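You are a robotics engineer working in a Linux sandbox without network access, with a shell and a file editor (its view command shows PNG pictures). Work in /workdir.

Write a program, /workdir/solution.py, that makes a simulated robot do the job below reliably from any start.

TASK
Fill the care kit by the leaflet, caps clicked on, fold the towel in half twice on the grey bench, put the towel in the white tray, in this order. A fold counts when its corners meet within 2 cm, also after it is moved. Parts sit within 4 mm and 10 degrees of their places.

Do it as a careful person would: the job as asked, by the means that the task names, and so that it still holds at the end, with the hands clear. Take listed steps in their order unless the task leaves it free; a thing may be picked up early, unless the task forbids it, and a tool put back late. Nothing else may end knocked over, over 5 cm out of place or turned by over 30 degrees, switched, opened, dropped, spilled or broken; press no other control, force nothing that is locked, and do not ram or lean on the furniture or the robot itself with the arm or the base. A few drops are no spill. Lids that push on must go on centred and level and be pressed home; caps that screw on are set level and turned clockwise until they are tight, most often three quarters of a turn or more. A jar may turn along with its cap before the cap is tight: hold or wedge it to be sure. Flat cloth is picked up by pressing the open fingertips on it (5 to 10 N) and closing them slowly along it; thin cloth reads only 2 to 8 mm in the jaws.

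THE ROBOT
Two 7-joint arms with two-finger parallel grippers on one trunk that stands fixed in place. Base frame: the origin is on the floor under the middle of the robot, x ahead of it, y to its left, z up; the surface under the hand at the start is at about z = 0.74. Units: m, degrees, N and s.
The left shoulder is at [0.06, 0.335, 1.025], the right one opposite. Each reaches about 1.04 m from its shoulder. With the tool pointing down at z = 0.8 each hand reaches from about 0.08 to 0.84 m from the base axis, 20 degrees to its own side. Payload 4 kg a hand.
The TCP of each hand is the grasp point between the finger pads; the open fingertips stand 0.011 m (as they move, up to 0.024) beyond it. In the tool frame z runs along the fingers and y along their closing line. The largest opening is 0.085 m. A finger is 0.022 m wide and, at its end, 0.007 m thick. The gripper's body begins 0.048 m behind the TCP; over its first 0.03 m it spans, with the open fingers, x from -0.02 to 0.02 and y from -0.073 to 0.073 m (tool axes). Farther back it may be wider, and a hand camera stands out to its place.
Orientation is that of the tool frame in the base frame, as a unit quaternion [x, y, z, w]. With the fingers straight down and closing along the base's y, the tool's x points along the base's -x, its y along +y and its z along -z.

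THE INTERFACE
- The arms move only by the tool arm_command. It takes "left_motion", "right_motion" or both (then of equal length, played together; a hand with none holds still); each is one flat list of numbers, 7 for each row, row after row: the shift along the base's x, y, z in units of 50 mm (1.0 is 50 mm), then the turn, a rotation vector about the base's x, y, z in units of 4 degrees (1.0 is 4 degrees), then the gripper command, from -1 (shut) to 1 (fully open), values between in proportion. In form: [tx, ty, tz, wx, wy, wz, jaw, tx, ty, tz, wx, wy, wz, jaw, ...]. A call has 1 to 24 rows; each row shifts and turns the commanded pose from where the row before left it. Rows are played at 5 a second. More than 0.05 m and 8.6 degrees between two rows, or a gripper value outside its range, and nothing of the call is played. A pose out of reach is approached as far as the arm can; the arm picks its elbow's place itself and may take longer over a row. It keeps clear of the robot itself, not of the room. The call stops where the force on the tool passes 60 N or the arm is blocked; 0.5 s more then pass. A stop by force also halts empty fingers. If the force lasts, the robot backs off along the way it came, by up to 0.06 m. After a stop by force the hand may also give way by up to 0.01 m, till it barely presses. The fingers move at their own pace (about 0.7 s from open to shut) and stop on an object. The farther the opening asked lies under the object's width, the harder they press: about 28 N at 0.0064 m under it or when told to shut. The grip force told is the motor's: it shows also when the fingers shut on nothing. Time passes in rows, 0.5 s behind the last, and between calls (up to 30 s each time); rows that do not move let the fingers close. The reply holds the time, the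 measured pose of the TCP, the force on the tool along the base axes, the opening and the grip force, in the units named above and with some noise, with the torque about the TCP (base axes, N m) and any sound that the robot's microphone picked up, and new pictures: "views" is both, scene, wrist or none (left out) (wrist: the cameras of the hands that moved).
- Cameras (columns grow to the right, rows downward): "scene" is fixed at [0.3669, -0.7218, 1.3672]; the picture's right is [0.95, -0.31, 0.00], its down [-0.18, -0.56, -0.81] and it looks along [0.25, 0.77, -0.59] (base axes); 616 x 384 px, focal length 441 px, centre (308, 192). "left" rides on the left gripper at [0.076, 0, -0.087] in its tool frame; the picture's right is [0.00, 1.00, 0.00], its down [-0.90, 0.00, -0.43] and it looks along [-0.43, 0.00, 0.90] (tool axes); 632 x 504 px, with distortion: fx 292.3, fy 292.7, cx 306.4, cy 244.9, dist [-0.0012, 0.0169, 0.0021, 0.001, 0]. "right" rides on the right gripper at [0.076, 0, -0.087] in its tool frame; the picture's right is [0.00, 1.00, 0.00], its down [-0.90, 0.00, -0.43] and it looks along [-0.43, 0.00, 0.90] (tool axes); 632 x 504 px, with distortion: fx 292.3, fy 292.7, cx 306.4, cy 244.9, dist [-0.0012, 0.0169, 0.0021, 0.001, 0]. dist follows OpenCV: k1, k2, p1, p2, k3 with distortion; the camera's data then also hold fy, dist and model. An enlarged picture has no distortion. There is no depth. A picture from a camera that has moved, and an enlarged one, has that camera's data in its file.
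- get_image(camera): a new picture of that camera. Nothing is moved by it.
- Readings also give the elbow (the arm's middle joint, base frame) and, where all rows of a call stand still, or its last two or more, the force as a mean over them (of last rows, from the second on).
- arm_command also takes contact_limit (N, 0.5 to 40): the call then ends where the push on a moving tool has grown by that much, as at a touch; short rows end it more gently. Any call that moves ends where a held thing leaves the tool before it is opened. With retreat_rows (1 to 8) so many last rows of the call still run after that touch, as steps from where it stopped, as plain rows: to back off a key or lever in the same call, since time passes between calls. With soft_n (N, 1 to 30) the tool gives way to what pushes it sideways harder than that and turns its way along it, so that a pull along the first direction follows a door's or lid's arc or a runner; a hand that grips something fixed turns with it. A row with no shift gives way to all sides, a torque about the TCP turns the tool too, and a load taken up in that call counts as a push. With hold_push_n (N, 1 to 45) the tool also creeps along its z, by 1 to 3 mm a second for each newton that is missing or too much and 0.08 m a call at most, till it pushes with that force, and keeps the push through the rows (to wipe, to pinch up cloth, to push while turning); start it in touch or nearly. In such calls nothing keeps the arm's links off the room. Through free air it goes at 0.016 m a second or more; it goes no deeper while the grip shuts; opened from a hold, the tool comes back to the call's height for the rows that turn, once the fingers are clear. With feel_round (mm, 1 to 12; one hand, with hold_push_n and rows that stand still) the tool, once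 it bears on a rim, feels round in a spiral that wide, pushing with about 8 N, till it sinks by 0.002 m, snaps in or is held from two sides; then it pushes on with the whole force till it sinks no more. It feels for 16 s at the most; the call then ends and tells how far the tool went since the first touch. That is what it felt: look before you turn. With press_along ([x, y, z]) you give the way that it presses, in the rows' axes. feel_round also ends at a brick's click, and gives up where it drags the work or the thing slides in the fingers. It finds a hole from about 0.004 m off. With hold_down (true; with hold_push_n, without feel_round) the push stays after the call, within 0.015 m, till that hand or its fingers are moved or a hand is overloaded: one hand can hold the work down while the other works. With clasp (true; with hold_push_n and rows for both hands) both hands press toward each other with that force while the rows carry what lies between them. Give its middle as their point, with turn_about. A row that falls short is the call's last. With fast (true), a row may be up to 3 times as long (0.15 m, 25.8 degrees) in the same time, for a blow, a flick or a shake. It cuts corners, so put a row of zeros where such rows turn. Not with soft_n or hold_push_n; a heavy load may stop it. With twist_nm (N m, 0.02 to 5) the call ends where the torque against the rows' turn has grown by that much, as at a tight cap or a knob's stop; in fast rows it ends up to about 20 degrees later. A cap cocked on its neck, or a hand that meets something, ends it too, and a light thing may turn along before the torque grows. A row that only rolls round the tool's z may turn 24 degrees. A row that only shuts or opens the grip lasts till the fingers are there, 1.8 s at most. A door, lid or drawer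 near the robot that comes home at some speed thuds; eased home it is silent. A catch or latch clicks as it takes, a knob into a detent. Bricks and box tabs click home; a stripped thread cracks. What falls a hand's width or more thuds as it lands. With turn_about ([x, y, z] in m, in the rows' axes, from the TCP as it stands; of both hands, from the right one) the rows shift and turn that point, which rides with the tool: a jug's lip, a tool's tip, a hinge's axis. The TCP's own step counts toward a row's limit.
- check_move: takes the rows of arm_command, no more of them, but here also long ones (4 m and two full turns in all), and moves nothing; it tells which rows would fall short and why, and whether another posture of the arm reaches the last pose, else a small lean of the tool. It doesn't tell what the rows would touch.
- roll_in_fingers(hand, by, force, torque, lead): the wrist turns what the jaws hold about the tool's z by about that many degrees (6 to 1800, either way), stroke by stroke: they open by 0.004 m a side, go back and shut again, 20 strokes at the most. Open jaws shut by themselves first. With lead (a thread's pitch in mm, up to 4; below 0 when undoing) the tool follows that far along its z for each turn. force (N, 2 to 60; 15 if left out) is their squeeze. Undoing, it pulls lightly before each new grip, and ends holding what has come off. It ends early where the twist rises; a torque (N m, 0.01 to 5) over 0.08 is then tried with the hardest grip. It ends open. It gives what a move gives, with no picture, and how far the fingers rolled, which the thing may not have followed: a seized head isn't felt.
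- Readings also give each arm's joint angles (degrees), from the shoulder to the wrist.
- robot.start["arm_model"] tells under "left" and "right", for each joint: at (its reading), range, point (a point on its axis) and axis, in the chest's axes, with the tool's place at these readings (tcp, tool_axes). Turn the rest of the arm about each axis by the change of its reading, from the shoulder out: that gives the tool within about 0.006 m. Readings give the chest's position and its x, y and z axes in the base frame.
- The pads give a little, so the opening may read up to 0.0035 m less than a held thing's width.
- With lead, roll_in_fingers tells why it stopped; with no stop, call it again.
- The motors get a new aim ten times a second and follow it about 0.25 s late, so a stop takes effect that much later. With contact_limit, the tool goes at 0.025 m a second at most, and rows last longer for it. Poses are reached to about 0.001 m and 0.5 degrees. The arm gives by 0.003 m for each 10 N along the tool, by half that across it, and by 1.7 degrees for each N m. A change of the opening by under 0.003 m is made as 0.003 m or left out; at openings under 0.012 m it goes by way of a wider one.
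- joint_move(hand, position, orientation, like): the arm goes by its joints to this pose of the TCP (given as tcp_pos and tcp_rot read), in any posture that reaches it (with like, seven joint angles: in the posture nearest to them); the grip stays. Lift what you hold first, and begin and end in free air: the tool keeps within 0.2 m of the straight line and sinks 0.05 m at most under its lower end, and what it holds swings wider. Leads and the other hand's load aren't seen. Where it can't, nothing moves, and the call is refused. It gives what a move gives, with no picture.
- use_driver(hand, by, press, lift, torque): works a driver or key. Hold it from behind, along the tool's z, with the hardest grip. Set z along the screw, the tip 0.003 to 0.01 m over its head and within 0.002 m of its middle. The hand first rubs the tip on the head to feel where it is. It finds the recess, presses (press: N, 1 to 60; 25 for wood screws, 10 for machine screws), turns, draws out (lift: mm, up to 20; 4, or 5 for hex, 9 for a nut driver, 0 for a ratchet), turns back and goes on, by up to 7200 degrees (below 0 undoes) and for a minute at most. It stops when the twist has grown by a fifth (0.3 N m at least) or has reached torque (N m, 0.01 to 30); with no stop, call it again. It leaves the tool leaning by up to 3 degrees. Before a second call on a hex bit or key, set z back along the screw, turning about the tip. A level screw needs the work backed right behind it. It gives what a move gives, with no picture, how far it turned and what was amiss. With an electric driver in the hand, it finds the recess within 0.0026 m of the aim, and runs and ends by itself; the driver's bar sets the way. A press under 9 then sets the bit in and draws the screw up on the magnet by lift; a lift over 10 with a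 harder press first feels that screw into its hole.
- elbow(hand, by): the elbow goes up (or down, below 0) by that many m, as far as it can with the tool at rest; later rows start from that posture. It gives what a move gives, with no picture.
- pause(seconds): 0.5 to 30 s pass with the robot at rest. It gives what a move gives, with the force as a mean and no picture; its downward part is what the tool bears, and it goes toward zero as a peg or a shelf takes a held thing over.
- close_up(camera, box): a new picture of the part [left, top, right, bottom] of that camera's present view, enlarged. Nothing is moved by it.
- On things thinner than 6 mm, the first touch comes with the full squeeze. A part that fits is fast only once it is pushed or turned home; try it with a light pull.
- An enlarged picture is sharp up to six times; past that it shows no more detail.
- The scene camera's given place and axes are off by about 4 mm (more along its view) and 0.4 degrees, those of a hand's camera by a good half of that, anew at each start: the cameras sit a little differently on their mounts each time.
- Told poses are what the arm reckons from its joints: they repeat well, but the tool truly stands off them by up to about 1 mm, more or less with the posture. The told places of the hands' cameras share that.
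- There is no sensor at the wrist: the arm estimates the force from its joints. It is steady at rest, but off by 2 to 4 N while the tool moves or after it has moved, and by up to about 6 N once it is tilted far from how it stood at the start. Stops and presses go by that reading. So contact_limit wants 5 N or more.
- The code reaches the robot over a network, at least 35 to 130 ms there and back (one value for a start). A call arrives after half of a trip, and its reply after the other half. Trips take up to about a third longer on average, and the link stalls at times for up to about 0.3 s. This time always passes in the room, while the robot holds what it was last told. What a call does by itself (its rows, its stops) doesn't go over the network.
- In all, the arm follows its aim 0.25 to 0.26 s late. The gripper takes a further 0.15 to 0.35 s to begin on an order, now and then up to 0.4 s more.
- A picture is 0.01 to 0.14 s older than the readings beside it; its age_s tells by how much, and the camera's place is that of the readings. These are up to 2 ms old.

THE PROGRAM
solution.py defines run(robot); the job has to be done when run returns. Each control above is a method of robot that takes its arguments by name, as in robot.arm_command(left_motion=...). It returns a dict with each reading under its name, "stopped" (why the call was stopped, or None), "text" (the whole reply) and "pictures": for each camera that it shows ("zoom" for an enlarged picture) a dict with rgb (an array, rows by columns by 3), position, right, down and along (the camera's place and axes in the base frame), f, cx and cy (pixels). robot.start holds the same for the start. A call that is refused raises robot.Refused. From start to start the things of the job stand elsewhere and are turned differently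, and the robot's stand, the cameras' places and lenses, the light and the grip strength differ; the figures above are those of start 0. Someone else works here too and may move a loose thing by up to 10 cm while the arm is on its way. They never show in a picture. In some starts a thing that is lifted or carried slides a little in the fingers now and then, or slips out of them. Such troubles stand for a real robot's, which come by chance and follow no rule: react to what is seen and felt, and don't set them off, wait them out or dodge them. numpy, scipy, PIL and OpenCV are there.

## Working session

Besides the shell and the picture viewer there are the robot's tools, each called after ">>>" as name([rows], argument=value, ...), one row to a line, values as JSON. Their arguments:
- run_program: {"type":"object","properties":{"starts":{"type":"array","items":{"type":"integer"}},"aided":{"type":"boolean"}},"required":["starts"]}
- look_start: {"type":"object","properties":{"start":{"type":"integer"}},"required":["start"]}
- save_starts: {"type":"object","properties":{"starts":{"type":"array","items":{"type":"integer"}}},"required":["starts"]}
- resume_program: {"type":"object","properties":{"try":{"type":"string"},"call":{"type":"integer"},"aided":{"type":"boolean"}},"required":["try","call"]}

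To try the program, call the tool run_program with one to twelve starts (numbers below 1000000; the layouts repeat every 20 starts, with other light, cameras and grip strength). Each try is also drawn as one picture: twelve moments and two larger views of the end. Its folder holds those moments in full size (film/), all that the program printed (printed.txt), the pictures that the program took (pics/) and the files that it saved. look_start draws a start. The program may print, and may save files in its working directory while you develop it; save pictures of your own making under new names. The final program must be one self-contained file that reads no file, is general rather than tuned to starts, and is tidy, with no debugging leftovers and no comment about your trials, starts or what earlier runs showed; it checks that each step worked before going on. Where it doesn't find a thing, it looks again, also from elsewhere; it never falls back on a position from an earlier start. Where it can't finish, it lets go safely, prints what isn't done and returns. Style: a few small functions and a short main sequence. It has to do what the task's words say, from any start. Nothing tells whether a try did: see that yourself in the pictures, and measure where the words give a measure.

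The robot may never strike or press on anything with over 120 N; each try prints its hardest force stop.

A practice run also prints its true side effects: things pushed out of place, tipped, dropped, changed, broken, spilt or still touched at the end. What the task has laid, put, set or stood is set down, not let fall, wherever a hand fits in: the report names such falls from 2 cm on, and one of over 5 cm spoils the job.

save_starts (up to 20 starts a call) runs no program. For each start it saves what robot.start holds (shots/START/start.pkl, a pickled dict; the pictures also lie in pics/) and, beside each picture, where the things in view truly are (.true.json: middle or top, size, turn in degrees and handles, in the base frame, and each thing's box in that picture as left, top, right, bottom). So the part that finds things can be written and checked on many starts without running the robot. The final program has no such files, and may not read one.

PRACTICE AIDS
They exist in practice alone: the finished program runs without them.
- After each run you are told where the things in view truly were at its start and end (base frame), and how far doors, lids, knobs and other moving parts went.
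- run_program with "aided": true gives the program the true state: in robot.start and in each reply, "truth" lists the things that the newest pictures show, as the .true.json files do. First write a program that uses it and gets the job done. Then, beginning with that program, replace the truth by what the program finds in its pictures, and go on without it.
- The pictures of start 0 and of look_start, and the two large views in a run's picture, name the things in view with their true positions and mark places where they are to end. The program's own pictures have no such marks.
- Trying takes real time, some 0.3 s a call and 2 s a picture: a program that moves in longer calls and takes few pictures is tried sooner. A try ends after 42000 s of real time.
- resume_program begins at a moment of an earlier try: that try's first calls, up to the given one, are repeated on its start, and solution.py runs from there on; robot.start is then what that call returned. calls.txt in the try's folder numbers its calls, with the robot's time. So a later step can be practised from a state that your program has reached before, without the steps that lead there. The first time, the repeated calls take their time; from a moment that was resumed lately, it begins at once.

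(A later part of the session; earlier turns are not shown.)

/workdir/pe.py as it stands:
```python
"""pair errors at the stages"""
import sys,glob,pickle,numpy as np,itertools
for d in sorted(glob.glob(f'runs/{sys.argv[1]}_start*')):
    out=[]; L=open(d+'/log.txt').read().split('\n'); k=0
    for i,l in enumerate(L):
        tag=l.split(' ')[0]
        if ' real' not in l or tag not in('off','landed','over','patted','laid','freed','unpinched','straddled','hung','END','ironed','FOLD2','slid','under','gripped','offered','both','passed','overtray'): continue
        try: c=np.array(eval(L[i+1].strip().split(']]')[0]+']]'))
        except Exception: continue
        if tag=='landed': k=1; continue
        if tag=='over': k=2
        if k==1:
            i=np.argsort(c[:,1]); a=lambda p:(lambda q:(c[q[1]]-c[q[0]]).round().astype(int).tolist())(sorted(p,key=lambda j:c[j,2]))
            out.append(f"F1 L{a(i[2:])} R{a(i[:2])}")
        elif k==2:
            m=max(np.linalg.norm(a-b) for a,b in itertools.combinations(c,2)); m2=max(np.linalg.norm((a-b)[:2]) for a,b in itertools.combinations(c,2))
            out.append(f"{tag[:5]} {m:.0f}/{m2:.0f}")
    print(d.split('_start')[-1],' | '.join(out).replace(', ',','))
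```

>>> run_program(starts=[332,333,334,335,336,337,338,339,340,341,342,343], aided=true)

```text
start 332: the program ran to its end; ended at 618 s after 289 calls; force stops 0; side effects: none; picture: runs/077_start332/film.png
truly, at the start (base frame, m): white tray middle [0.419, -0.351, 0.751], turned -99.0 degrees; lens mist bottle middle [0.414, -0.411, 0.781], turned -99.0 degrees; black dust blower middle [0.43, -0.298, 0.79], turned -99.0 degrees; anti-fog dropper middle [0.371, -0.282, 0.774], turned -99.0 degrees; seal grease pot middle [0.362, -0.342, 0.761], turned -99.0 degrees; purple lens brush middle [0.352, -0.401, 0.773], turned -99.0 degrees; yellow swab tube middle [0.422, -0.358, 0.775], turned -99.0 degrees; blue mist cap middle [0.317, -0.268, 0.756], turned -99.0 degrees; green dropper cap middle [0.296, -0.4, 0.754], turned -99.0 degrees; orange grease lid middle [0.31, -0.314, 0.749], turned -99.0 degrees; purple brush cap middle [0.302, -0.361, 0.757], turned -99.0 degrees; towel middle [0.463, 0.112, 0.769], its own corners [[0.533, 0.032, 0.743], [0.544, 0.137, 0.741], [0.391, 0.149, 0.742], [0.4, 0.061, 0.741]], 28% lying open; grey bench top [0.598, -0.336, 0.74], turned 90.0 degrees; white tray top [0.365, -0.342, 0.744], turned -99.0 degrees; care kit leaflet middle [0.721, -0.206, 0.873], turned -85.0 degrees
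truly, at the end (base frame, m): white tray middle [0.419, -0.351, 0.751], turned -99.0 degrees; lens mist bottle middle [0.552, -0.306, 0.783], turned -99.0 degrees; black dust blower middle [0.542, -0.37, 0.792], turned -99.0 degrees; anti-fog dropper middle [0.532, -0.433, 0.776], turned -99.0 degrees; seal grease pot middle [0.498, -0.298, 0.763], turned -99.0 degrees; purple lens brush middle [0.488, -0.361, 0.775], turned -100.0 degrees; yellow swab tube middle [0.479, -0.425, 0.777], turned -99.0 degrees; blue mist cap middle [0.552, -0.306, 0.812], turned -99.0 degrees; green dropper cap middle [0.532, -0.433, 0.8], turned -106.0 degrees; orange grease lid middle [0.498, -0.298, 0.78], turned -101.0 degrees; purple brush cap middle [0.487, -0.361, 0.795], turned -90.0 degrees; towel middle [0.352, -0.342, 0.75], its own corners [[0.271, -0.406, 0.749], [0.275, -0.406, 0.752], [0.279, -0.403, 0.752], [0.279, -0.406, 0.745]], 26% lying open; grey bench top [0.598, -0.336, 0.74], turned 90.0 degrees; white tray top [0.365, -0.342, 0.744], turned -99.0 degrees; care kit leaflet middle [0.721, -0.206, 0.873], turned -85.0 degrees

start 333: the program ran to its end; ended at 636 s after 292 calls; force stops 0; side effects: none; picture: runs/077_start333/film.png
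truly, at the start (base frame, m): white tray middle [0.503, -0.4, 0.751], turned -90.0 degrees; lens mist bottle middle [0.507, -0.46, 0.781], turned -90.0 degrees; black dust blower middle [0.505, -0.346, 0.79], turned -90.0 degrees; anti-fog dropper middle [0.445, -0.34, 0.774], turned -90.0 degrees; seal grease pot middle [0.445, -0.4, 0.761], turned -90.0 degrees; purple lens brush middle [0.445, -0.46, 0.773], turned -90.0 degrees; yellow swab tube middle [0.507, -0.407, 0.775], turned -90.0 degrees; blue mist cap middle [0.389, -0.334, 0.756], turned -90.0 degrees; green dropper cap middle [0.389, -0.468, 0.754], turned -90.0 degrees; orange grease lid middle [0.389, -0.381, 0.749], turned -90.0 degrees; purple brush cap middle [0.389, -0.428, 0.757], turned -90.0 degrees; towel middle [0.531, 0.025, 0.768], its own corners [[0.625, -0.023, 0.744], [0.596, 0.074, 0.741], [0.448, 0.035, 0.741], [0.487, -0.046, 0.741]], 29% lying open; grey bench top [0.698, -0.336, 0.74], turned 90.0 degrees; white tray top [0.448, -0.4, 0.744], turned -90.0 degrees
truly, at the end (base frame, m): white tray middle [0.503, -0.4, 0.751], turned -90.0 degrees; lens mist bottle middle [0.627, -0.335, 0.783], turned -87.0 degrees; black dust blower middle [0.627, -0.399, 0.792], turned -90.0 degrees; anti-fog dropper middle [0.627, -0.463, 0.776], turned -91.0 degrees; seal grease pot middle [0.574, -0.337, 0.763], turned -89.0 degrees; purple lens brush middle [0.572, -0.4, 0.775], turned -90.0 degrees; yellow swab tube middle [0.573, -0.465, 0.777], turned -90.0 degrees; blue mist cap middle [0.627, -0.335, 0.812], turned -90.0 degrees; green dropper cap middle [0.627, -0.463, 0.8], turned -90.0 degrees; orange grease lid middle [0.574, -0.337, 0.78], turned -94.0 degrees; purple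 brush cap middle [0.572, -0.4, 0.795], turned -91.0 degrees; towel middle [0.442, -0.4, 0.75], its own corners [[0.37, -0.471, 0.75], [0.374, -0.472, 0.753], [0.375, -0.47, 0.755], [0.374, -0.47, 0.745]], 26% lying open; grey bench top [0.698, -0.336, 0.74], turned 90.0 degrees; white tray top [0.448, -0.4, 0.744], turned -90.0 degrees

start 334: the program ran to its end; ended at 611 s after 285 calls; force stops 0; side effects: none; picture: runs/077_start334/film.png
truly, at the start (base frame, m): white tray middle [0.515, -0.288, 0.751], turned 178.0 degrees; lens mist bottle middle [0.455, -0.29, 0.781], turned 178.0 degrees; black dust blower middle [0.569, -0.291, 0.79], turned 178.0 degrees; anti-fog dropper middle [0.577, -0.232, 0.774], turned 178.0 degrees; seal grease pot middle [0.517, -0.23, 0.761], turned 178.0 degrees; purple lens brush middle [0.457, -0.228, 0.773], turned 178.0 degrees; yellow swab tube middle [0.508, -0.292, 0.775], turned 178.0 degrees; blue mist cap middle [0.584, -0.176, 0.756], turned 178.0 degrees; green dropper cap middle [0.45, -0.172, 0.754], turned 178.0 degrees; orange grease lid middle [0.537, -0.174, 0.749], turned 178.0 degrees; purple brush cap middle [0.49, -0.173, 0.757], turned 178.0 degrees; towel middle [0.496, 0.072, 0.771], its own corners [[0.602, 0.046, 0.741], [0.551, 0.141, 0.741], [0.421, 0.068, 0.742], [0.473, 0.018, 0.741]], 29% lying open; grey bench top [0.698, -0.286, 0.74], turned 90.0 degrees; white tray top [0.517, -0.233, 0.744], turned 178.0 degrees; care kit leaflet middle [0.827, -0.171, 0.873], turned -87.0 degrees
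truly, at the end (base frame, m): white tray middle [0.516, -0.288, 0.751], turned 179.0 degrees; lens mist bottle middle [0.577, -0.413, 0.783], turned 178.0 degrees; black dust blower middle [0.513, -0.411, 0.792], turned 178.0 degrees; anti-fog dropper middle [0.448, -0.409, 0.776], turned 178.0 degrees; seal grease pot middle [0.578, -0.36, 0.763], turned 177.0 degrees; purple lens brush middle [0.515, -0.357, 0.775], turned -178.0 degrees; yellow swab tube middle [0.449, -0.356, 0.777], turned 178.0 degrees; blue mist cap middle [0.577, -0.413, 0.812], turned 179.0 degrees; green dropper cap middle [0.448, -0.409, 0.8], turned 179.0 degrees; orange grease lid middle [0.578, -0.36, 0.78], turned 178.0 degrees; purple brush cap middle [0.515, -0.357, 0.795], turned -179.0 degrees; towel middle [0.52, -0.236, 0.751], its own corners [[0.591, -0.164, 0.75], [0.592, -0.167, 0.751], [0.589, -0.166, 0.752], [0.583, -0.162, 0.745]], 26% lying open; grey bench top [0.698, -0.286, 0.74], turned 90.0 degrees; white tray top [0.517, -0.233, 0.744], turned 179.0 degrees; care kit leaflet middle [0.827, -0.171, 0.873], turned -87.0 degrees

start 335: the program ran to its end; ended at 620 s after 287 calls; force stops 0; side effects: none; picture: runs/077_start335/film.png
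truly, at the start (base frame, m): white tray middle [0.511, -0.341, 0.751], turned -175.0 degrees; lens mist bottle middle [0.452, -0.35, 0.781], turned -175.0 degrees; black dust blower middle [0.565, -0.338, 0.79], turned -175.0 degrees; anti-fog dropper middle [0.566, -0.278, 0.774], turned -175.0 degrees; seal grease pot middle [0.506, -0.283, 0.761], turned -175.0 degrees; purple lens brush middle [0.447, -0.288, 0.773], turned -175.0 degrees; yellow swab tube middle [0.504, -0.345, 0.775], turned -175.0 degrees; blue mist cap middle [0.568, -0.222, 0.756], turned -175.0 degrees; green dropper cap middle [0.434, -0.233, 0.754], turned -175.0 degrees; orange grease lid middle [0.521, -0.226, 0.749], turned -175.0 degrees; purple brush cap middle [0.474, -0.229, 0.757], turned -175.0 degrees; towel middle [0.483, 0.056, 0.769], its own corners [[0.567, -0.013, 0.741], [0.558, 0.096, 0.741], [0.41, 0.082, 0.742], [0.431, 0.009, 0.741]], 29% lying open; grey bench top [0.648, -0.336, 0.74], turned 90.0 degrees; white tray top [0.507, -0.286, 0.744], turned -175.0 degrees; care kit leaflet middle [0.773, -0.239, 0.873], turned -85.0 degrees
truly, at the end (base frame, m): white tray middle [0.511, -0.341, 0.751], turned -175.0 degrees; lens mist bottle middle [0.586, -0.46, 0.783], turned -175.0 degrees; black dust blower middle [0.522, -0.464, 0.792], turned -175.0 degrees; anti-fog dropper middle [0.459, -0.469, 0.776], turned -175.0 degrees; seal grease pot middle [0.58, -0.404, 0.763], turned -176.0 degrees; purple lens brush middle [0.518, -0.409, 0.775], turned -175.0 degrees; yellow swab tube middle [0.454, -0.416, 0.777], turned -175.0 degrees; blue mist cap middle [0.586, -0.46, 0.812], turned -175.0 degrees; green dropper cap middle [0.459, -0.469, 0.8],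 turned -174.0 degrees; orange grease lid middle [0.58, -0.404, 0.78], turned -174.0 degrees; purple brush cap middle [0.518, -0.409, 0.795], turned -175.0 degrees; towel middle [0.513, -0.28, 0.751], its own corners [[0.579, -0.203, 0.751], [0.571, -0.219, 0.752], [0.582, -0.21, 0.754], [0.573, -0.203, 0.745]], 27% lying open; grey bench top [0.648, -0.336, 0.74], turned 90.0 degrees; white tray top [0.507, -0.286, 0.744], turned -175.0 degrees; care kit leaflet middle [0.775, -0.24, 0.873], turned -85.0 degrees

start 336: the program ran to its end; ended at 779 s after 364 calls; force stops 0; side effects: none; picture: runs/077_start336/film.png
truly, at the start (base frame, m): white tray middle [0.538, -0.286, 0.751], turned -148.0 degrees; lens mist bottle middle [0.49, -0.321, 0.781], turned -148.0 degrees; black dust blower middle [0.585, -0.259, 0.79], turned -148.0 degrees; anti-fog dropper middle [0.559, -0.205, 0.774], turned -148.0 degrees; seal grease pot middle [0.508, -0.237, 0.761], turned -148.0 degrees; purple lens brush middle [0.457, -0.269, 0.773], turned -148.0 degrees; yellow swab tube middle [0.535, -0.293, 0.775], turned -148.0 degrees; blue mist cap middle [0.534, -0.154, 0.756], turned -148.0 degrees; green dropper cap middle [0.42, -0.225, 0.754], turned -148.0 degrees; orange grease lid middle [0.494, -0.179, 0.749], turned -148.0 degrees; purple brush cap middle [0.454, -0.204, 0.757], turned -148.0 degrees; towel middle [0.635, 0.043, 0.769], its own corners [[0.728, -0.009, 0.744], [0.707, 0.091, 0.741], [0.554, 0.055, 0.742], [0.591, -0.024, 0.741]], 28% lying open; grey bench top [0.748, -0.336, 0.74], turned 90.0 degrees; white tray top [0.509, -0.239, 0.744], turned -148.0 degrees
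truly, at the end (base frame, m): white tray middle [0.539, -0.286, 0.751], turned -148.0 degrees; lens mist bottle middle [0.657, -0.358, 0.783], turned -149.0 degrees; black dust blower middle [0.604, -0.391, 0.792], turned -147.0 degrees; anti-fog dropper middle [0.55, -0.425, 0.776], turned -149.0 degrees; seal grease pot middle [0.63, -0.312, 0.763], turned -148.0 degrees; purple lens brush middle [0.576, -0.344, 0.775], turned -139.0 degrees; yellow swab tube middle [0.522, -0.38, 0.777], turned -148.0 degrees; blue mist cap middle [0.657, -0.358, 0.812], turned -148.0 degrees; green dropper cap middle [0.55, -0.425, 0.8], turned -148.0 degrees; orange grease lid middle [0.63, -0.312, 0.78], turned -148.0 degrees; purple brush cap middle [0.576, -0.344, 0.795], turned -148.0 degrees; towel middle [0.509, -0.231, 0.753], its own corners [[0.403, -0.22, 0.746], [0.421, -0.225, 0.763], [0.409, -0.217, 0.753], [0.41, -0.229, 0.747]], 25% lying open; white tray top [0.509, -0.239, 0.744], turned -148.0 degrees; care kit leaflet middle [0.868, -0.2, 0.873], turned -90.0 degrees

start 337: the program ran to its end; ended at 619 s after 281 calls; force stops 0; side effects: none; picture: runs/077_start337/film.png
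truly, at the start (base frame, m): white tray middle [0.55, -0.323, 0.751], turned 31.0 degrees; lens mist bottle middle [0.599, -0.288, 0.781], turned 31.0 degrees; black dust blower middle [0.503, -0.349, 0.79], turned 31.0 degrees; anti-fog dropper middle [0.529, -0.404, 0.774], turned 31.0 degrees; seal grease pot middle [0.58, -0.372, 0.761], turned 31.0 degrees; purple lens brush middle [0.632, -0.341, 0.773], turned 31.0 degrees; yellow swab tube middle [0.554, -0.316, 0.775], turned 31.0 degrees; blue mist cap middle [0.553, -0.454, 0.756], turned 31.0 degrees; green dropper cap middle [0.667, -0.385, 0.754], turned 31.0 degrees; orange grease lid middle [0.593, -0.43, 0.749], turned 31.0 degrees; purple brush cap middle [0.633, -0.406, 0.757], turned 31.0 degrees; towel middle [0.6, 0.142, 0.771], its own corners [[0.697, 0.094, 0.744], [0.667, 0.192, 0.741], [0.521, 0.15, 0.742], [0.561, 0.069, 0.741]], 28% lying open; grey bench top [0.748, -0.236, 0.74], turned 90.0 degrees; white tray top [0.579, -0.37, 0.744], turned 31.0 degrees; care kit leaflet middle [0.872, -0.126, 0.873], turned -99.0 degrees
truly, at the end (base frame, m): white tray middle [0.55, -0.324, 0.751], turned 31.0 degrees; lens mist bottle middle [0.431, -0.252, 0.783], turned 30.0 degrees; black dust blower middle [0.485, -0.216, 0.792], turned 39.0 degrees; anti-fog dropper middle [0.54, -0.184, 0.776], turned 31.0 degrees; seal grease pot middle [0.458, -0.297, 0.763], turned 27.0 degrees; purple lens brush middle [0.513, -0.265, 0.775], turned 34.0 degrees; yellow swab tube middle [0.568, -0.23, 0.777], turned 31.0 degrees; blue mist cap middle [0.431, -0.252, 0.812], turned 31.0 degrees; green dropper cap middle [0.54, -0.184, 0.8], turned 22.0 degrees; orange grease lid middle [0.458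, -0.297, 0.78], turned 27.0 degrees; purple brush cap middle [0.513, -0.265, 0.795], turned 31.0 degrees; towel middle [0.571, -0.362, 0.753], its own corners [[0.472, -0.349, 0.747], [0.473, -0.35, 0.756], [0.479, -0.35, 0.754], [0.47, -0.349, 0.745]], 26% lying open; grey bench top [0.748, -0.236, 0.74], turned 90.0 degrees; white tray top [0.578, -0.371, 0.744], turned 31.0 degrees; care kit leaflet middle [0.872, -0.126, 0.873], turned -99.0 degrees

start 338: the program ran to its end; ended at 611 s after 280 calls; force stops 0; side effects: none; picture: runs/077_start338/film.png
truly, at the start (base frame, m): white tray middle [0.531, -0.253, 0.751], turned -8.0 degrees; lens mist bottle middle [0.591, -0.258, 0.781], turned -8.0 degrees; black dust blower middle [0.478, -0.243, 0.79], turned -8.0 degrees; anti-fog dropper middle [0.463, -0.301, 0.774], turned -8.0 degrees; seal grease pot middle [0.523, -0.31, 0.761], turned -8.0 degrees; purple lens brush middle [0.582, -0.319, 0.773], turned -8.0 degrees; yellow swab tube middle [0.539, -0.25, 0.775], turned -8.0 degrees; blue mist cap middle [0.449, -0.356, 0.756], turned -8.0 degrees; green dropper cap middle [0.582, -0.376, 0.754], turned -8.0 degrees; orange grease lid middle [0.495, -0.363, 0.749], turned -8.0 degrees; purple brush cap middle [0.542, -0.37, 0.757], turned -8.0 degrees; towel middle [0.437, 0.196, 0.77], its own corners [[0.532, 0.142, 0.745], [0.509, 0.238, 0.741], [0.358, 0.21, 0.742], [0.391, 0.128, 0.741]], 29% lying open; grey bench top [0.648, -0.186, 0.74], turned 90.0 degrees; white tray top [0.523, -0.307, 0.744], turned -8.0 degrees; care kit leaflet middle [0.773, -0.064, 0.873], turned -88.0 degrees
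truly, at the end (base frame, m): white tray middle [0.531, -0.253, 0.751], turned -9.0 degrees; lens mist bottle middle [0.487, -0.122, 0.783], turned -9.0 degrees; black dust blower middle [0.549, -0.13, 0.792], turned -8.0 degrees; anti-fog dropper middle [0.614, -0.14, 0.776], turned -8.0 degrees; seal grease pot middle [0.478, -0.174, 0.763], turned -8.0 degrees; purple lens brush middle [0.542, -0.185, 0.775], turned -8.0 degrees; yellow swab tube middle [0.605, -0.192, 0.777], turned -9.0 degrees; blue mist cap middle [0.487, -0.122, 0.812], turned -8.0 degrees; green dropper cap middle [0.614, -0.14, 0.8], turned -7.0 degrees; orange grease lid middle [0.478, -0.174, 0.78], turned -8.0 degrees; purple brush cap middle [0.542, -0.185, 0.795], turned -8.0 degrees; towel middle [0.508, -0.306, 0.752], its own corners [[0.427, -0.371, 0.748], [0.433, -0.374, 0.753], [0.434, -0.369, 0.753], [0.438, -0.369, 0.745]], 25% lying open; grey bench top [0.648, -0.186, 0.74], turned 90.0 degrees; white tray top [0.523, -0.307, 0.744], turned -9.0 degrees; care kit leaflet middle [0.773, -0.064, 0.873], turned -88.0 degrees

start 339: the program ran to its end; ended at 620 s after 285 calls; force stops 0; side effects: none; picture: runs/077_start339/film.png
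truly, at the start (base frame, m): white tray middle [0.488, -0.366, 0.751], turned -21.0 degrees; lens mist bottle middle [0.545, -0.384, 0.781], turned -21.0 degrees; black dust blower middle [0.438, -0.345, 0.79], turned -21.0 degrees; anti-fog dropper middle [0.411, -0.399, 0.774], turned -21.0 degrees; seal grease pot middle [0.467, -0.42, 0.761], turned -21.0 degrees; purple lens brush middle [0.523, -0.442, 0.773], turned -21.0 degrees; yellow swab tube middle [0.496, -0.365, 0.775], turned -21.0 degrees; blue mist cap middle [0.386, -0.449, 0.756], turned -21.0 degrees; green dropper cap middle [0.511, -0.497, 0.754], turned -21.0 degrees; orange grease lid middle [0.43, -0.466, 0.749], turned -21.0 degrees; purple brush cap middle [0.473, -0.482, 0.757], turned -21.0 degrees; towel middle [0.466, 0.15, 0.767], its own corners [[0.542, 0.08, 0.746], [0.562, 0.176, 0.741], [0.393, 0.19, 0.741], [0.406, 0.098, 0.741]], 29% lying open; grey bench top [0.648, -0.286, 0.74], turned 90.0 degrees; white tray top [0.468, -0.417, 0.744], turned -21.0 degrees; teal t-shirt middle [0.657, -0.806, 0.772], its own corners (two of the hem, then the upper outer ends) [[0.643, -0.721, 0.742], [0.661, -0.798, 0.741], [0.559, -0.854, 0.741], [0.731, -0.749, 0.741]], the middle of its top edge [0.629, -0.896, 0.742], 21% lying open; care kit leaflet middle [0.77, -0.181, 0.873], turned -95.0 degrees
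truly, at the end (base frame, m): white tray middle [0.488, -0.366, 0.751], turned -21.0 degrees; lens mist bottle middle [0.474, -0.228, 0.783], turned -19.0 degrees; black dust blower middle [0.533, -0.25, 0.792], turned -21.0 degrees; anti-fog dropper middle [0.593, -0.274, 0.776], turned -21.0 degrees; seal grease pot middle [0.453, -0.277, 0.763], turned -20.0 degrees; purple lens brush middle [0.514, -0.302, 0.775], turned -20.0 degrees; yellow swab tube middle [0.572, -0.324, 0.777], turned -21.0 degrees; blue mist cap middle [0.474, -0.228, 0.812], turned -20.0 degrees; green dropper cap middle [0.593, -0.274, 0.8], turned -20.0 degrees; orange grease lid middle [0.453, -0.277, 0.78], turned -20.0 degrees; purple brush cap middle [0.514, -0.302, 0.795], turned -23.0 degrees; towel middle [0.459, -0.421, 0.749], its own corners [[0.365, -0.462, 0.75], [0.37, -0.463, 0.755], [0.367, -0.454, 0.753], [0.372, -0.467, 0.745]], 27% lying open; grey bench top [0.648, -0.286, 0.74], turned 90.0 degrees; white tray top [0.469, -0.417, 0.744], turned -21.0 degrees; care kit leaflet middle [0.77, -0.181, 0.873], turned -95.0 degrees

start 340: the program ran to its end; ended at 618 s after 281 calls; force stops 0; side effects: none; picture: runs/077_start340/film.png
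truly, at the start (base frame, m): white tray middle [0.571, -0.221, 0.751], turned 165.0 degrees; lens mist bottle middle [0.512, -0.21, 0.781], turned 165.0 degrees; black dust blower middle [0.622, -0.237, 0.79], turned 165.0 degrees; anti-fog dropper middle [0.643, -0.18, 0.774], turned 165.0 degrees; seal grease pot middle [0.585, -0.165, 0.761], turned 165.0 degrees; purple lens brush middle [0.527, -0.15, 0.773], turned 165.0 degrees; yellow swab tube middle [0.563, -0.223, 0.775], turned 165.0 degrees; blue mist cap middle [0.664, -0.128, 0.756], turned 165.0 degrees; green dropper cap middle [0.534, -0.094, 0.754], turned 165.0 degrees; orange grease lid middle [0.618, -0.116, 0.749], turned 165.0 degrees; purple brush cap middle [0.573, -0.104, 0.757], turned 165.0 degrees; towel middle [0.605, 0.154, 0.766], its own corners [[0.695, 0.095, 0.742], [0.683, 0.203, 0.741], [0.529, 0.182, 0.741], [0.552, 0.093, 0.741]], 29% lying open; grey bench top [0.748, -0.236, 0.74], turned 90.0 degrees; white tray top [0.585, -0.168, 0.744], turned 165.0 degrees; care kit leaflet middle [0.873, -0.117, 0.873], turned -89.0 degrees
truly, at the end (base frame, m): white tray middle [0.571, -0.221, 0.751], turned 165.0 degrees; lens mist bottle middle [0.602, -0.358, 0.783], turned 162.0 degrees; black dust blower middle [0.539, -0.34, 0.792], turned 166.0 degrees; anti-fog dropper middle [0.477, -0.324, 0.776], turned 166.0 degrees; seal grease pot middle [0.614, -0.306, 0.763], turned 166.0 degrees; purple lens brush middle [0.554, -0.287, 0.775], turned 166.0 degrees; yellow swab tube middle [0.492, -0.274, 0.777], turned 165.0 degrees; blue mist cap middle [0.602, -0.358, 0.812], turned 165.0 degrees; green dropper cap middle [0.477, -0.324, 0.8], turned 173.0 degrees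; orange grease lid middle [0.614, -0.306, 0.78], turned 167.0 degrees; purple brush cap middle [0.554, -0.287, 0.795], turned 165.0 degrees; towel middle [0.582, -0.153, 0.75], its own corners [[0.526, -0.068, 0.748], [0.528, -0.069, 0.75], [0.531, -0.073, 0.752], [0.524, -0.071, 0.745]], 26% lying open; grey bench top [0.748, -0.236, 0.74], turned 90.0 degrees; white tray top [0.585, -0.168, 0.744], turned 165.0 degrees; care kit leaflet middle [0.873, -0.117, 0.873], turned -89.0 degrees

start 341: the program ran to its end; ended at 803 s after 374 calls; force stops 0; side effects: none; picture: runs/077_start341/film.png
truly, at the start (base frame, m): white tray middle [0.536, -0.372, 0.751], turned 1.0 degrees; lens mist bottle middle [0.596, -0.367, 0.781], turned 1.0 degrees; black dust blower middle [0.482, -0.37, 0.79], turned 1.0 degrees; anti-fog dropper middle [0.477, -0.431, 0.774], turned 1.0 degrees; seal grease pot middle [0.537, -0.43, 0.761], turned 1.0 degrees; purple lens brush middle [0.597, -0.429, 0.773], turned 1.0 degrees; yellow swab tube middle [0.543, -0.368, 0.775], turned 1.0 degrees; blue mist cap middle [0.471, -0.487, 0.756], turned 0.0 degrees; green dropper cap middle [0.605, -0.485, 0.754], turned 0.0 degrees; orange grease lid middle [0.518, -0.486, 0.749], turned 0.0 degrees; purple brush cap middle [0.565, -0.486, 0.757], turned 0.0 degrees; towel middle [0.494, 0.056, 0.768], its own corners [[0.596, 0.022, 0.742], [0.56, 0.118, 0.741], [0.413, 0.06, 0.742], [0.461, -0.016, 0.741]], 29% lying open; grey bench top [0.648, -0.286, 0.74], turned 90.0 degrees; white tray top [0.536, -0.427, 0.744], turned 1.0 degrees
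truly, at the end (base frame, m): white tray middle [0.536, -0.372, 0.751], turned 0.0 degrees; lens mist bottle middle [0.472, -0.249, 0.783], turned 1.0 degrees; black dust blower middle [0.536, -0.249, 0.792], turned 0.0 degrees; anti-fog dropper middle [0.6, -0.248, 0.776], turned 1.0 degrees; seal grease pot middle [0.471, -0.302, 0.763], turned 1.0 degrees; purple lens brush middle [0.535, -0.304, 0.775], turned 0.0 degrees; yellow swab tube middle [0.6, -0.301, 0.777], turned 1.0 degrees; blue mist cap middle [0.472, -0.249, 0.812], turned 4.0 degrees; green dropper cap middle [0.6, -0.248, 0.8], turned 0.0 degrees; orange grease lid middle [0.471, -0.302, 0.78], turned -1.0 degrees; purple brush cap middle [0.535, -0.304, 0.795], turned 0.0 degrees; towel middle [0.535, -0.439, 0.756], its own corners [[0.451, -0.495, 0.745], [0.483, -0.48, 0.765], [0.457, -0.507, 0.762], [0.446, -0.496, 0.749]], 25% lying open; grey bench top [0.648, -0.286, 0.74], turned 90.0 degrees; white tray top [0.537, -0.427, 0.744], turned 0.0 degrees; care kit leaflet middle [0.771, -0.203, 0.873], turned -91.0 degrees

start 342: the program ran to its end; ended at 620 s after 278 calls; force stops 0; side effects: none; picture: runs/077_start342/film.png
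truly, at the start (base frame, m): white tray middle [0.555, -0.325, 0.751], turned 172.0 degrees; lens mist bottle middle [0.495, -0.321, 0.781], turned 172.0 degrees; black dust blower middle [0.608, -0.335, 0.79], turned 172.0 degrees; anti-fog dropper middle [0.622, -0.276, 0.774], turned 172.0 degrees; seal grease pot middle [0.563, -0.268, 0.761], turned 172.0 degrees; purple lens brush middle [0.503, -0.26, 0.773], turned 172.0 degrees; yellow swab tube middle [0.547, -0.328, 0.775], turned 172.0 degrees; blue mist cap middle [0.635, -0.221, 0.756], turned 172.0 degrees; green dropper cap middle [0.503, -0.203, 0.754], turned 172.0 degrees; orange grease lid middle [0.589, -0.215, 0.749], turned 172.0 degrees; purple brush cap middle [0.542, -0.209, 0.757], turned 172.0 degrees; towel middle [0.534, 0.06, 0.769], its own corners [[0.62, -0.006, 0.744], [0.615, 0.103, 0.741], [0.46, 0.092, 0.742], [0.479, 0.002, 0.741]], 28% lying open; grey bench top [0.698, -0.336, 0.74], turned 90.0 degrees; white tray top [0.562, -0.271, 0.744], turned 172.0 degrees; care kit leaflet middle [0.823, -0.236, 0.873], turned -90.0 degrees
truly, at the end (base frame, m): white tray middle [0.555, -0.326, 0.751], turned 172.0 degrees; lens mist bottle middle [0.601, -0.457, 0.783], turned 172.0 degrees; black dust blower middle [0.539, -0.447, 0.792], turned 172.0 degrees; anti-fog dropper middle [0.475, -0.439, 0.776], turned 172.0 degrees; seal grease pot middle [0.609, -0.404, 0.763], turned 175.0 degrees; purple lens brush middle [0.545, -0.394, 0.775], turned -172.0 degrees; yellow swab tube middle [0.482, -0.387, 0.777], turned 172.0 degrees; blue mist cap middle [0.601, -0.457, 0.812], turned 172.0 degrees; green dropper cap middle [0.475, -0.439, 0.8], turned 173.0 degrees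; orange grease lid middle [0.609, -0.404, 0.78], turned 172.0 degrees; purple brush cap middle [0.545, -0.394, 0.795], turned 172.0 degrees; towel middle [0.568, -0.254, 0.753], its own corners [[0.502, -0.179, 0.749], [0.499, -0.187, 0.754], [0.504, -0.186, 0.754], [0.502, -0.18, 0.745]], 26% lying open; grey bench top [0.698, -0.336, 0.74], turned 90.0 degrees; white tray top [0.562, -0.271, 0.744], turned 172.0 degrees; care kit leaflet middle [0.823, -0.236, 0.873], turned -90.0 degrees

start 343: the program ran to its end; ended at 603 s after 278 calls; force stops 0; side effects: none; picture: runs/077_start343/film.png
truly, at the start (base frame, m): white tray middle [0.532, -0.418, 0.751], turned -14.0 degrees; lens mist bottle middle [0.591, -0.428, 0.781], turned -14.0 degrees; black dust blower middle [0.48, -0.403, 0.79], turned -14.0 degrees; anti-fog dropper middle [0.46, -0.46, 0.774], turned -14.0 degrees; seal grease pot middle [0.518, -0.474, 0.761], turned -14.0 degrees; purple lens brush middle [0.577, -0.488, 0.773], turned -14.0 degrees; yellow swab tube middle [0.54, -0.416, 0.775], turned -14.0 degrees; blue mist cap middle [0.441, -0.513, 0.756], turned -14.0 degrees; green dropper cap middle [0.571, -0.545, 0.754], turned -14.0 degrees; orange grease lid middle [0.487, -0.524, 0.749], turned -14.0 degrees; purple brush cap middle [0.532, -0.535, 0.757], turned -14.0 degrees; towel middle [0.608, 0.063, 0.767], its own corners [[0.701, 0.018, 0.741], [0.673, 0.116, 0.741], [0.528, 0.081, 0.741], [0.565, -0.004, 0.741]], 29% lying open; grey bench top [0.748, -0.336, 0.74], turned 90.0 degrees; white tray top [0.519, -0.471, 0.744], turned -14.0 degrees
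truly, at the end (base frame, m): white tray middle [0.532, -0.418, 0.751], turned -14.0 degrees; lens mist bottle middle [0.5, -0.281, 0.783], turned -17.0 degrees; black dust blower middle [0.562, -0.298, 0.792], turned -13.0 degrees; anti-fog dropper middle [0.624, -0.312, 0.776], turned -13.0 degrees; seal grease pot middle [0.487, -0.334, 0.763], turned -14.0 degrees; purple lens brush middle [0.549, -0.351, 0.775], turned -13.0 degrees; yellow swab tube middle [0.61, -0.365, 0.777], turned -14.0 degrees; blue mist cap middle [0.5, -0.281, 0.812], turned -14.0 degrees; green dropper cap middle [0.624, -0.312, 0.8], turned -13.0 degrees; orange grease lid middle [0.487, -0.334, 0.78], turned -14.0 degrees; purple brush cap middle [0.549, -0.351, 0.795], turned -14.0 degrees; towel middle [0.507, -0.48, 0.75], its own corners [[0.419, -0.533, 0.752], [0.437, -0.521, 0.748], [0.421, -0.524, 0.751], [0.42, -0.532, 0.745]], 27% lying open; grey bench top [0.748, -0.336, 0.74], turned 90.0 degrees; white tray top [0.519, -0.471, 0.744], turned -14.0 degrees
```

```bash
cd /workdir; python3 pe.py 077 2>&1 | cut -c1-250; grep -l "anew\|SPOILT\|Not done" runs/077_*/log.txt; grep -h "anew\|SPOILT\|Not done" runs/077_*/log.txt
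```

```text
332 F1 L[0,2,2] R[-5,0,6] | F1 L[-1,1,1] R[-5,1,7] | F1 L[-2,1,1] R[-5,1,7] | F1 L[-1,0,1] R[-5,1,7] | over 26/12 | off 11/11 | FOLD2 11/11 | slid 13/11 | under 13/10 | gripp 23/9 | offer 31/31 | both 10/8 | passe 9/7 | overt 9/6 | laid 9/9 | off 9/9
333 F1 L[3,4,0] R[3,-3,7] | F1 L[-4,-2,8] R[3,-4,7] | F1 L[4,6,1] R[3,-4,7] | F1 L[4,6,1] R[3,-4,7] | over 31/14 | off 17/14 | FOLD2 17/14 | slid 25/12 | under 17/14 | gripp 18/13 | offer 28/27 | both 9/9 | passe 9/9 | overt 8/8 | laid 8/5 | off 10/5
334 F1 L[7,9,1] R[0,0,8] | F1 L[-7,-7,8] R[0,0,8] | F1 L[8,10,0] R[0,0,8] | F1 L[9,10,2] R[0,0,8] | over 29/14 | off 12/11 | FOLD2 12/11 | slid 19/11 | under 15/11 | gripp 18/11 | offer 37/37 | both 11/11 | passe 11/11 | overt 7/6 | laid 9/9 | off 12
335 F1 L[4,-10,3] R[3,0,9] | F1 L[4,-9,8] R[3,0,9] | F1 L[3,-11,3] R[3,0,9] | F1 L[3,-11,4] R[3,0,9] | over 30/14 | off 18/14 | FOLD2 18/14 | slid 28/14 | under 29/13 | gripp 31/14 | offer 34/34 | both 19/6 | passe 19/6 | overt 17/5 | laid 15/14 | of
336 F1 L[-10,-6,12] R[14,-6,4] | F1 L[-17,20,25] R[14,-5,4] | F1 L[-22,-2,12] R[14,-5,4] | F1 L[-23,-4,22] R[14,-5,4] | over 48/27 | off 30/24 | FOLD2 30/24 | slid 31/20 | under 28/23 | gripp 29/23 | offer 34/31 | both 11/10 | passe 11/10 | overt 11/
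337 F1 L[7,-5,1] R[7,0,3] | F1 L[4,-3,5] R[8,0,3] | F1 L[3,-4,2] R[8,0,3] | F1 L[2,-5,3] R[7,0,3] | over 28/10 | off 19/9 | FOLD2 19/9 | slid 28/12 | under 20/8 | gripp 22/8 | offer 31/31 | both 10/8 | passe 10/8 | overt 10/8 | laid 8/6 | off 13/9 | 
338 F1 L[2,-4,2] R[-2,-2,8] | F1 L[1,-1,5] R[-3,-2,7] | F1 L[0,-4,2] R[-3,-2,7] | F1 L[0,-4,3] R[-4,-1,7] | over 29/16 | off 20/17 | FOLD2 20/17 | slid 29/20 | under 19/15 | gripp 22/15 | offer 24/23 | both 12/9 | passe 12/10 | overt 11/9 | laid 12/1
339 F1 L[6,0,2] R[-5,2,8] | F1 L[6,0,1] R[-5,3,8] | F1 L[5,0,2] R[-5,3,8] | F1 L[5,-1,2] R[-5,3,8] | over 31/9 | off 13/11 | FOLD2 13/11 | slid 18/10 | under 16/9 | gripp 19/11 | offer 23/23 | both 8/8 | passe 9/8 | overt 9/9 | laid 11/11 | off 16/14
340 F1 L[4,6,0] R[-2,2,3] | F1 L[-4,-3,5] R[-2,2,3] | F1 L[-4,-5,1] R[-2,2,3] | F1 L[3,4,0] R[-2,2,3] | over 26/12 | off 13/11 | FOLD2 13/11 | slid 18/12 | under 15/5 | gripp 19/5 | offer 31/31 | both 5/4 | passe 5/4 | overt 6/4 | laid 5/5 | off 10/7
341 F1 L[16,4,0] R[2,-2,2] | F1 L[-22,19,11] R[7,1,2] | F1 L[-19,16,1] R[7,1,2] | F1 L[-37,23,9] R[7,1,2] | over 52/49 | off 45/39 | FOLD2 45/39 | slid 49/39 | under 40/36 | gripp 40/38 | slid 53/41 | under 48/43 | gripp 46/40 | offer 49/33 | both 35
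342 F1 L[-3,-5,1] R[7,-5,7] | F1 L[-4,-3,4] R[8,-5,7] | F1 L[-3,-5,1] R[8,-5,7] | F1 L[3,5,0] R[8,-4,7] | over 30/13 | off 19/13 | FOLD2 19/13 | slid 30/11 | under 18/13 | gripp 19/13 | offer 29/27 | both 11/11 | passe 10/10 | overt 12/12 | laid 13/9
343 F1 L[11,-7,11] R[4,-3,10] | F1 L[7,-4,15] R[4,-2,10] | F1 L[10,-8,12] R[4,-2,10] | F1 L[9,-7,10] R[4,-2,10] | over 37/34 | off 35/34 | FOLD2 35/34 | slid 35/35 | under 35/35 | gripp 35/34 | offer 33/33 | both 18/5 | passe 17/4 | overt 17/7 | laid
runs/077_start336/log.txt
runs/077_start340/log.txt
runs/077_start341/log.txt
Beginning anew: the right hand did not get the corner
Not done: put the towel in the tray (the towel does not lie neatly in the tray).
Beginning anew: the right hand did not get the corner
```

```bash
cd /workdir; cat pe.py; python3 pe.py 077 2>&1 | sed -e 's/.*| over \([0-9/]*\) | off \([0-9/]*\)/\1/' | cut -c1-250; for s in 336 341 343; do echo == $s; sed -n '/KIT done/,$p' runs/077_start$s/log.txt | cut -c1-200 | grep -v "^option\|  corner \|  neat " | head -120 > /tmp/l$s.txt; wc -l /tmp/l$s.txt; done
```

```text
"""pair errors at the stages"""
import sys,glob,pickle,numpy as np,itertools
for d in sorted(glob.glob(f'runs/{sys.argv[1]}_start*')):
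    out=[]; L=open(d+'/log.txt').read().split('\n'); k=0
    for i,l in enumerate(L):
        tag=l.split(' ')[0]
        if ' real' not in l or tag not in('off','landed','over','patted','laid','freed','unpinched','straddled','hung','END','ironed','FOLD2','slid','under','gripped','offered','both','passed','overtray'): continue
        try: c=np.array(eval(L[i+1].strip().split(']]')[0]+']]'))
        except Exception: continue
        if tag=='landed': k=1; continue
        if tag=='over': k=2
        if k==1:
            i=np.argsort(c[:,1]); a=lambda p:(lambda q:(c[q[1]]-c[q[0]]).round().astype(int).tolist())(sorted(p,key=lambda j:c[j,2]))
            out.append(f"F1 L{a(i[2:])} R{a(i[:2])}")
        elif k==2:
            m=max(np.linalg.norm(a-b) for a,b in itertools.combinations(c,2)); m2=max(np.linalg.norm((a-b)[:2]) for a,b in itertools.combinations(c,2))
            out.append(f"{tag[:5]} {m:.0f}/{m2:.0f}")
    print(d.split('_start')[-1],' | '.join(out).replace(', ',','))
26/12 | FOLD2 11/11 | slid 13/11 | under 13/10 | gripp 23/9 | offer 31/31 | both 10/8 | passe 9/7 | overt 9/6 | laid 9/9 | off 9/9 | END 9/9
31/14 | FOLD2 17/14 | slid 25/12 | under 17/14 | gripp 18/13 | offer 28/27 | both 9/9 | passe 9/9 | overt 8/8 | laid 8/5 | off 10/5 | END 10/5
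29/14 | FOLD2 12/11 | slid 19/11 | under 15/11 | gripp 18/11 | offer 37/37 | both 11/11 | passe 11/11 | overt 7/6 | laid 9/9 | off 12/10 | END 12/10
30/14 | FOLD2 18/14 | slid 28/14 | under 29/13 | gripp 31/14 | offer 34/34 | both 19/6 | passe 19/6 | overt 17/5 | laid 15/14 | off 18/18 | END 18/18
48/27 | FOLD2 30/24 | slid 31/20 | under 28/23 | gripp 29/23 | offer 34/31 | both 11/10 | passe 11/10 | overt 11/10 | laid 12/12 | off 25/19 | END 25/19
28/10 | FOLD2 19/9 | slid 28/12 | under 20/8 | gripp 22/8 | offer 31/31 | both 10/8 | passe 10/8 | overt 10/8 | laid 8/6 | off 13/9 | END 13/9
29/16 | FOLD2 20/17 | slid 29/20 | under 19/15 | gripp 22/15 | offer 24/23 | both 12/9 | passe 12/10 | overt 11/9 | laid 12/10 | off 12/11 | END 12/11
31/9 | FOLD2 13/11 | slid 18/10 | under 16/9 | gripp 19/11 | offer 23/23 | both 8/8 | passe 9/8 | overt 9/9 | laid 11/11 | off 16/14 | END 16/14
26/12 | FOLD2 13/11 | slid 18/12 | under 15/5 | gripp 19/5 | offer 31/31 | both 5/4 | passe 5/4 | overt 6/4 | laid 5/5 | off 10/7 | END 10/7
52/49 | FOLD2 45/39 | slid 49/39 | under 40/36 | gripp 40/38 | slid 53/41 | under 48/43 | gripp 46/40 | offer 49/33 | both 35/25 | passe 34/25 | overt 35/28 | laid 35/35 | off 43/40 | END 43/40
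30/13 | FOLD2 19/13 | slid 30/11 | under 18/13 | gripp 19/13 | offer 29/27 | both 11/11 | passe 10/10 | overt 12/12 | laid 13/9 | off 12/9 | END 12/9
37/34 | FOLD2 35/34 | slid 35/35 | under 35/35 | gripp 35/34 | offer 33/33 | both 18/5 | passe 17/4 | overt 17/7 | laid 18/16 | off 22/22 | END 22/22
== 336
120 /tmp/l336.txt
== 341
120 /tmp/l341.txt
== 343
120 /tmp/l343.txt
```

```bash
cd /workdir; cat /tmp/l343.txt | cut -c1-170 | head -75
```

```text
KIT done 242.4
bench [0.3484, 0.3103, -0.0748] [-1.2  0.  -0.7 -0.   1.3 -0.3] 0.96
look area 0.0227 t263.9 real476 stop=None |l [0.554, 0.058, 1.093] F[0.6, -0.5, 1.2] w85.0 |r [0.48, -0.32, 1.021] F[-0.8, 0.5, -0.2] w85.0
      [[701, 18, 1], [673, 116, 1], [528, 81, 1], [565, -4, 1]] 0.29 0.83
[([521.0, -13.0], 100, 0.53), ([735.0, 26.0], 80, 0.61), ([700.0, 138.0], 46, 0.0), ([577.0, 136.0], 116, 0.06), ([557.0, 126.0], 118, 0.04), ([484.0, 49.0], 96, 0.9)]
pressed    t273.1 real509 stop=None |l [0.68, 0.126, 0.765] F[1.4, -2.6, 7.4] w44.5 |r [0.706, 0.03, 0.765] F[-0.6, -0.4, 3.7] w43.7
      [[698, 17, 5], [672, 115, 1], [528, 81, 1], [565, -4, 1]] 0.29 0.813
shut       t276.4 real541 stop=None |l [0.66, 0.12, 0.768] F[1.1, 0.0, 10.5] w2.7 |r [0.686, 0.029, 0.767] F[1.0, -1.5, 5.7] w3.9
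      [[686, 26, 16], [665, 107, 1], [528, 82, 1], [564, -5, 1]] 0.25 0.811
lifted     t281.5 real587 stop=None |l [0.429, 0.116, 1.066] F[1.8, -0.1, 2.0] w2.7 |r [0.428, 0.023, 1.065] F[0.0, 0.3, -2.0] w3.9
      [[426, 19, 314], [448, 111, 286], [468, 107, 55], [475, -21, 98]] 0.13 1.066
span 0.163
drawn      t295.3 real692 stop=None |l [0.622, 0.184, 0.819] F[-0.2, -1.7, 0.8] w2.7 |r [0.621, 0.019, 0.82] F[-0.7, 2.2, -0.1] w3.9
      [[618, 13, 70], [630, 194, 30], [391, 228, 2], [415, -63, 1]] 0.75 0.822
look area 0.0725 t305.3 real731 stop=None |l [0.532, 0.06, 1.091] F[0.9, 0.0, 0.7] w83.1 |r [0.478, -0.261, 1.02] F[-0.7, 0.2, -1.6] w85.0
      [[627, -4, 14], [641, 203, 1], [387, 230, 3], [418, -60, 1]] 0.85 0.785
[([417.0, -60.0], 84, 0.85), ([388.0, 232.0], 91, 0.98)]
find       t307.3 real734 stop=None |l [0.434, -0.09, 0.891] F[0.4, -0.2, 1.4] w83.1 |r [0.478, -0.261, 1.019] F[-0.3, 0.3, -1.3] w85.0
      [[627, -4, 14], [641, 203, 1], [387, 230, 3], [418, -60, 1]] 0.85 0.785
flank      t320.9 real783 stop=None |l [0.476, -0.009, 0.86] F[0.6, -2.0, 1.7] w2.3 |r [0.487, -0.147, 0.826] F[-1.1, -0.8, -1.9] w69.8
      [[592, -72, 12], [644, 179, 11], [374, 190, 2], [462, -81, 52]] 0.73 0.864
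flank      t322.6 real793 stop=None |l [0.476, -0.009, 0.86] F[0.6, -1.9, 1.7] w2.3 |r [0.436, -0.141, 0.845] F[-0.7, 0.1, -2.1] w69.8
      [[592, -72, 12], [644, 179, 11], [374, 190, 2], [462, -81, 52]] 0.73 0.864
   flank [17.0, -5.0, -15.0] 0.0
   tip err [-1, 0, 1]
rightgrip  t329.1 real832 stop=None |l [0.476, -0.009, 0.86] F[0.5, -1.9, 1.7] w2.3 |r [0.462, -0.07, 0.814] F[0.2, -0.9, -2.6] w2.0
      [[592, -72, 12], [644, 179, 11], [374, 190, 2], [454, -80, 55]] 0.73 0.864
    right off [[-26, 1, -22]] w 1.6
find       t337.5 real890 stop=None |l [0.411, 0.162, 0.892] F[1.1, -1.4, 0.1] w84.6 |r [0.427, -0.045, 0.78] F[-1.2, -0.8, -0.6] w1.6
      [[593, -78, 11], [644, 179, 11], [374, 194, 3], [403, -46, 37]] 0.81 0.78
slid       t345.7 real959 stop=None |l [0.459, 0.291, 0.833] F[1.3, 1.0, 0.4] w84.6 |r [0.421, 0.056, 0.779] F[-1.3, -0.8, -1.7] w1.6
      [[570, 19, 9], [666, 263, 11], [399, 334, -6], [397, 59, 37]] 0.82 0.78
find       t346.9 real967 stop=None |l [0.419, 0.25, 0.892] F[-0.1, -0.3, 1.3] w84.6 |r [0.421, 0.056, 0.779] F[-1.3, -0.8, -1.7] w1.6
      [[570, 19, 9], [666, 263, 11], [399, 334, -6], [397, 59, 37]] 0.82 0.78
   edge -0.001 overhang 0.024 0.024
under      t355.7 real1036 stop=None |l [0.428, 0.314, 0.784] F[1.1, -2.1, 3.7] w78.8 |r [0.421, 0.056, 0.779] F[-0.8, -0.9, -2.7] w1.6
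      [[570, 19, 9], [666, 263, 11], [399, 332, 8], [397, 59, 37]] 0.82 0.78
gripped    t360.5 real1076 stop=None |l [0.429, 0.336, 0.75] F[1.4, -1.7, 7.8] w2.0 |r [0.421, 0.056, 0.779] F[-0.6, -1.1, -2.6] w1.6
      [[570, 19, 9], [666, 263, 11], [400, 332, 8], [397, 59, 37]] 0.82 0.78
    left off [[-29, 1, -20]] w 2.0
held       t362.7 real1095 stop=None |l [0.43, 0.332, 0.798] F[0.0, -2.4, 3.4] w1.6 |r [0.42, 0.055, 0.797] F[-1.3, -0.9, -2.3] w1.6
      [[570, 20, 9], [666, 266, 12], [401, 329, 55], [397, 59, 55]] 0.8 0.798
lifted     t366.8 real1133 stop=None |l [0.432, 0.281, 1.075] F[0.9, -3.6, 1.9] w1.6 |r [0.429, -0.001, 1.074] F[-0.8, 0.8, -2.3] w2.0
      [[431, -7, 74], [428, 263, 76], [429, 262, 356], [426, 15, 352]] 0.19 1.096
span 0.249
drawn      t377.4 real1206 stop=None |l [0.656, 0.282, 0.775] F[1.0, -2.3, 5.3] w1.6 |r [0.655, -0.001, 0.775] F[-1.1, 2.8, -2.4] w2.0
      [[400, -4, 18], [400, 276, 1], [670, 261, 46], [665, 18, 47]] 0.88 0.787
off        t381.9 real1225 stop=None |l [0.672, 0.318, 0.855] F[1.1, -2.7, 3.2] w17.5 |r [0.672, -0.037, 0.855] F[-1.1, -0.1, -2.7] w17.5
      [[398, -5, 18], [403, 274, 1], [694, 277, 1], [686, -11, 4]] 0.98 0.758
look area 0.0843 t387.0 real1231 stop=None |l [0.533, 0.06, 1.092] F[0.5, 0.4, 0.5] w85.0 |r [0.481, -0.26, 1.02] F[-1.3, 0.8, -1.1] w85.0
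      [[398, -5, 18], [403, 274, 1], [694, 277, 1], [686, -11, 4]] 0.98 0.758
[([390.0, -8.0], 75, 0.5), ([684.0, -13.0], 85, 0.81), ([692.0, 279.0], 91, 0.99), ([403.0, 274.0], 87, 0.28)]
find       t389.1 real1234 stop=None |l [0.413, -0.04, 0.892] F[1.5, 0.0, 1.4] w85.0 |r [0.481, -0.26, 1.02] F[-1.1, 0.5, -1.0] w85.0
      [[398, -5, 18], [403, 274, 1], [694, 277, 1], [686, -11, 4]] 0.98 0.758
flank      t401.7 real1276 stop=None |l [0.473, 0.033, 0.867] F[0.4, -2.4, 2.0] w2.3 |r [0.459, -0.105, 0.825] F[-0.1, -0.7, -2.9] w71.8
      [[426, -43, 63], [385, 224, 1], [671, 218, 1], [576, -62, 3]] 0.75 0.871
flank      t403.4 real1288 stop=None |l [0.473, 0.033, 0.867] F[0.4, -2.4, 2.0] w2.3 |r [0.41, -0.09, 0.843] F[0.0, -1.1, -2.9] w71.8
      [[426, -43, 62], [385, 224, 1], [671, 218, 1], [576, -62, 3]] 0.75 0.871
   flank [-2.0, -13.0, -6.0] 0.1
   tip err [1, 0, 0]
rightgrip  t409.3 real1320 stop=None |l [0.473, 0.033, 0.867] F[0.4, -2.4, 2.1] w2.3 |r [0.438, -0.032, 0.821] F[-0.9, -1.0, -1.8] w1.6
      [[418, -42, 65], [385, 224, 1], [671, 218, 1], [576, -62, 3]] 0.76 0.871
    right off [[-26, -11, -23]] w 1.6
find       t417.3 real1370 stop=None |l [0.427, 0.206, 0.893] F[0.2, 0.3, 0.3] w85.0 |r [0.408, 0.007, 0.779] F[-0.6, -0.9, -1.2] w1.6
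      [[382, 15, 46], [382, 226, 1], [671, 218, 1], [577, -63, 4]] 0.79 0.786
slid       t425.0 real1426 stop=None |l [0.459, 0.283, 0.833] F[0.5, 0.3, 0.9] w85.0 |r [0.423, 0.049, 0.779] F[-1.1, -0.7, -1.5] w1.6
      [[394, 53, 42], [401, 320, -3], [685, 274, 1], [595, -5, 4]] 0.86 0.782
find       t426.1 real1434 stop=None |l [0.419, 0.242, 0.893] F[0.7, 1.4, 1.5] w85.0 |r [0.423, 0.049, 0.779] F[-1.4, -1.1, -0.8] w1.6
      [[394, 53, 42], [401, 320, -3], [685, 274, 1], [595, -5, 4]] 0.86 0.782
   edge -0.004 overhang 0.016 0.016
under      t434.7 real1484 stop=None |l [0.426, 0.307, 0.792] F[0.0, -2.8, 4.3] w79.2 |r [0.423, 0.049, 0.779] F[-1.0, -0.4, -1.9] w1.6
      [[394, 52, 42], [403, 316, 14], [684, 275, 1], [595, -5, 4]] 0.86 0.782
gripped    t439.3 real1512 stop=None |l [0.426, 0.328, 0.758] F[0.3, -4.2, 5.1] w2.0 |r [0.423, 0.049, 0.779] F[-1.1, -0.2, -1.9] w1.6
      [[394, 52, 42], [415, 304, 22], [684, 275, 1], [596, -5, 4]] 0.85 0.782
    left off [[-10, 12, -5]] w 2.0
```

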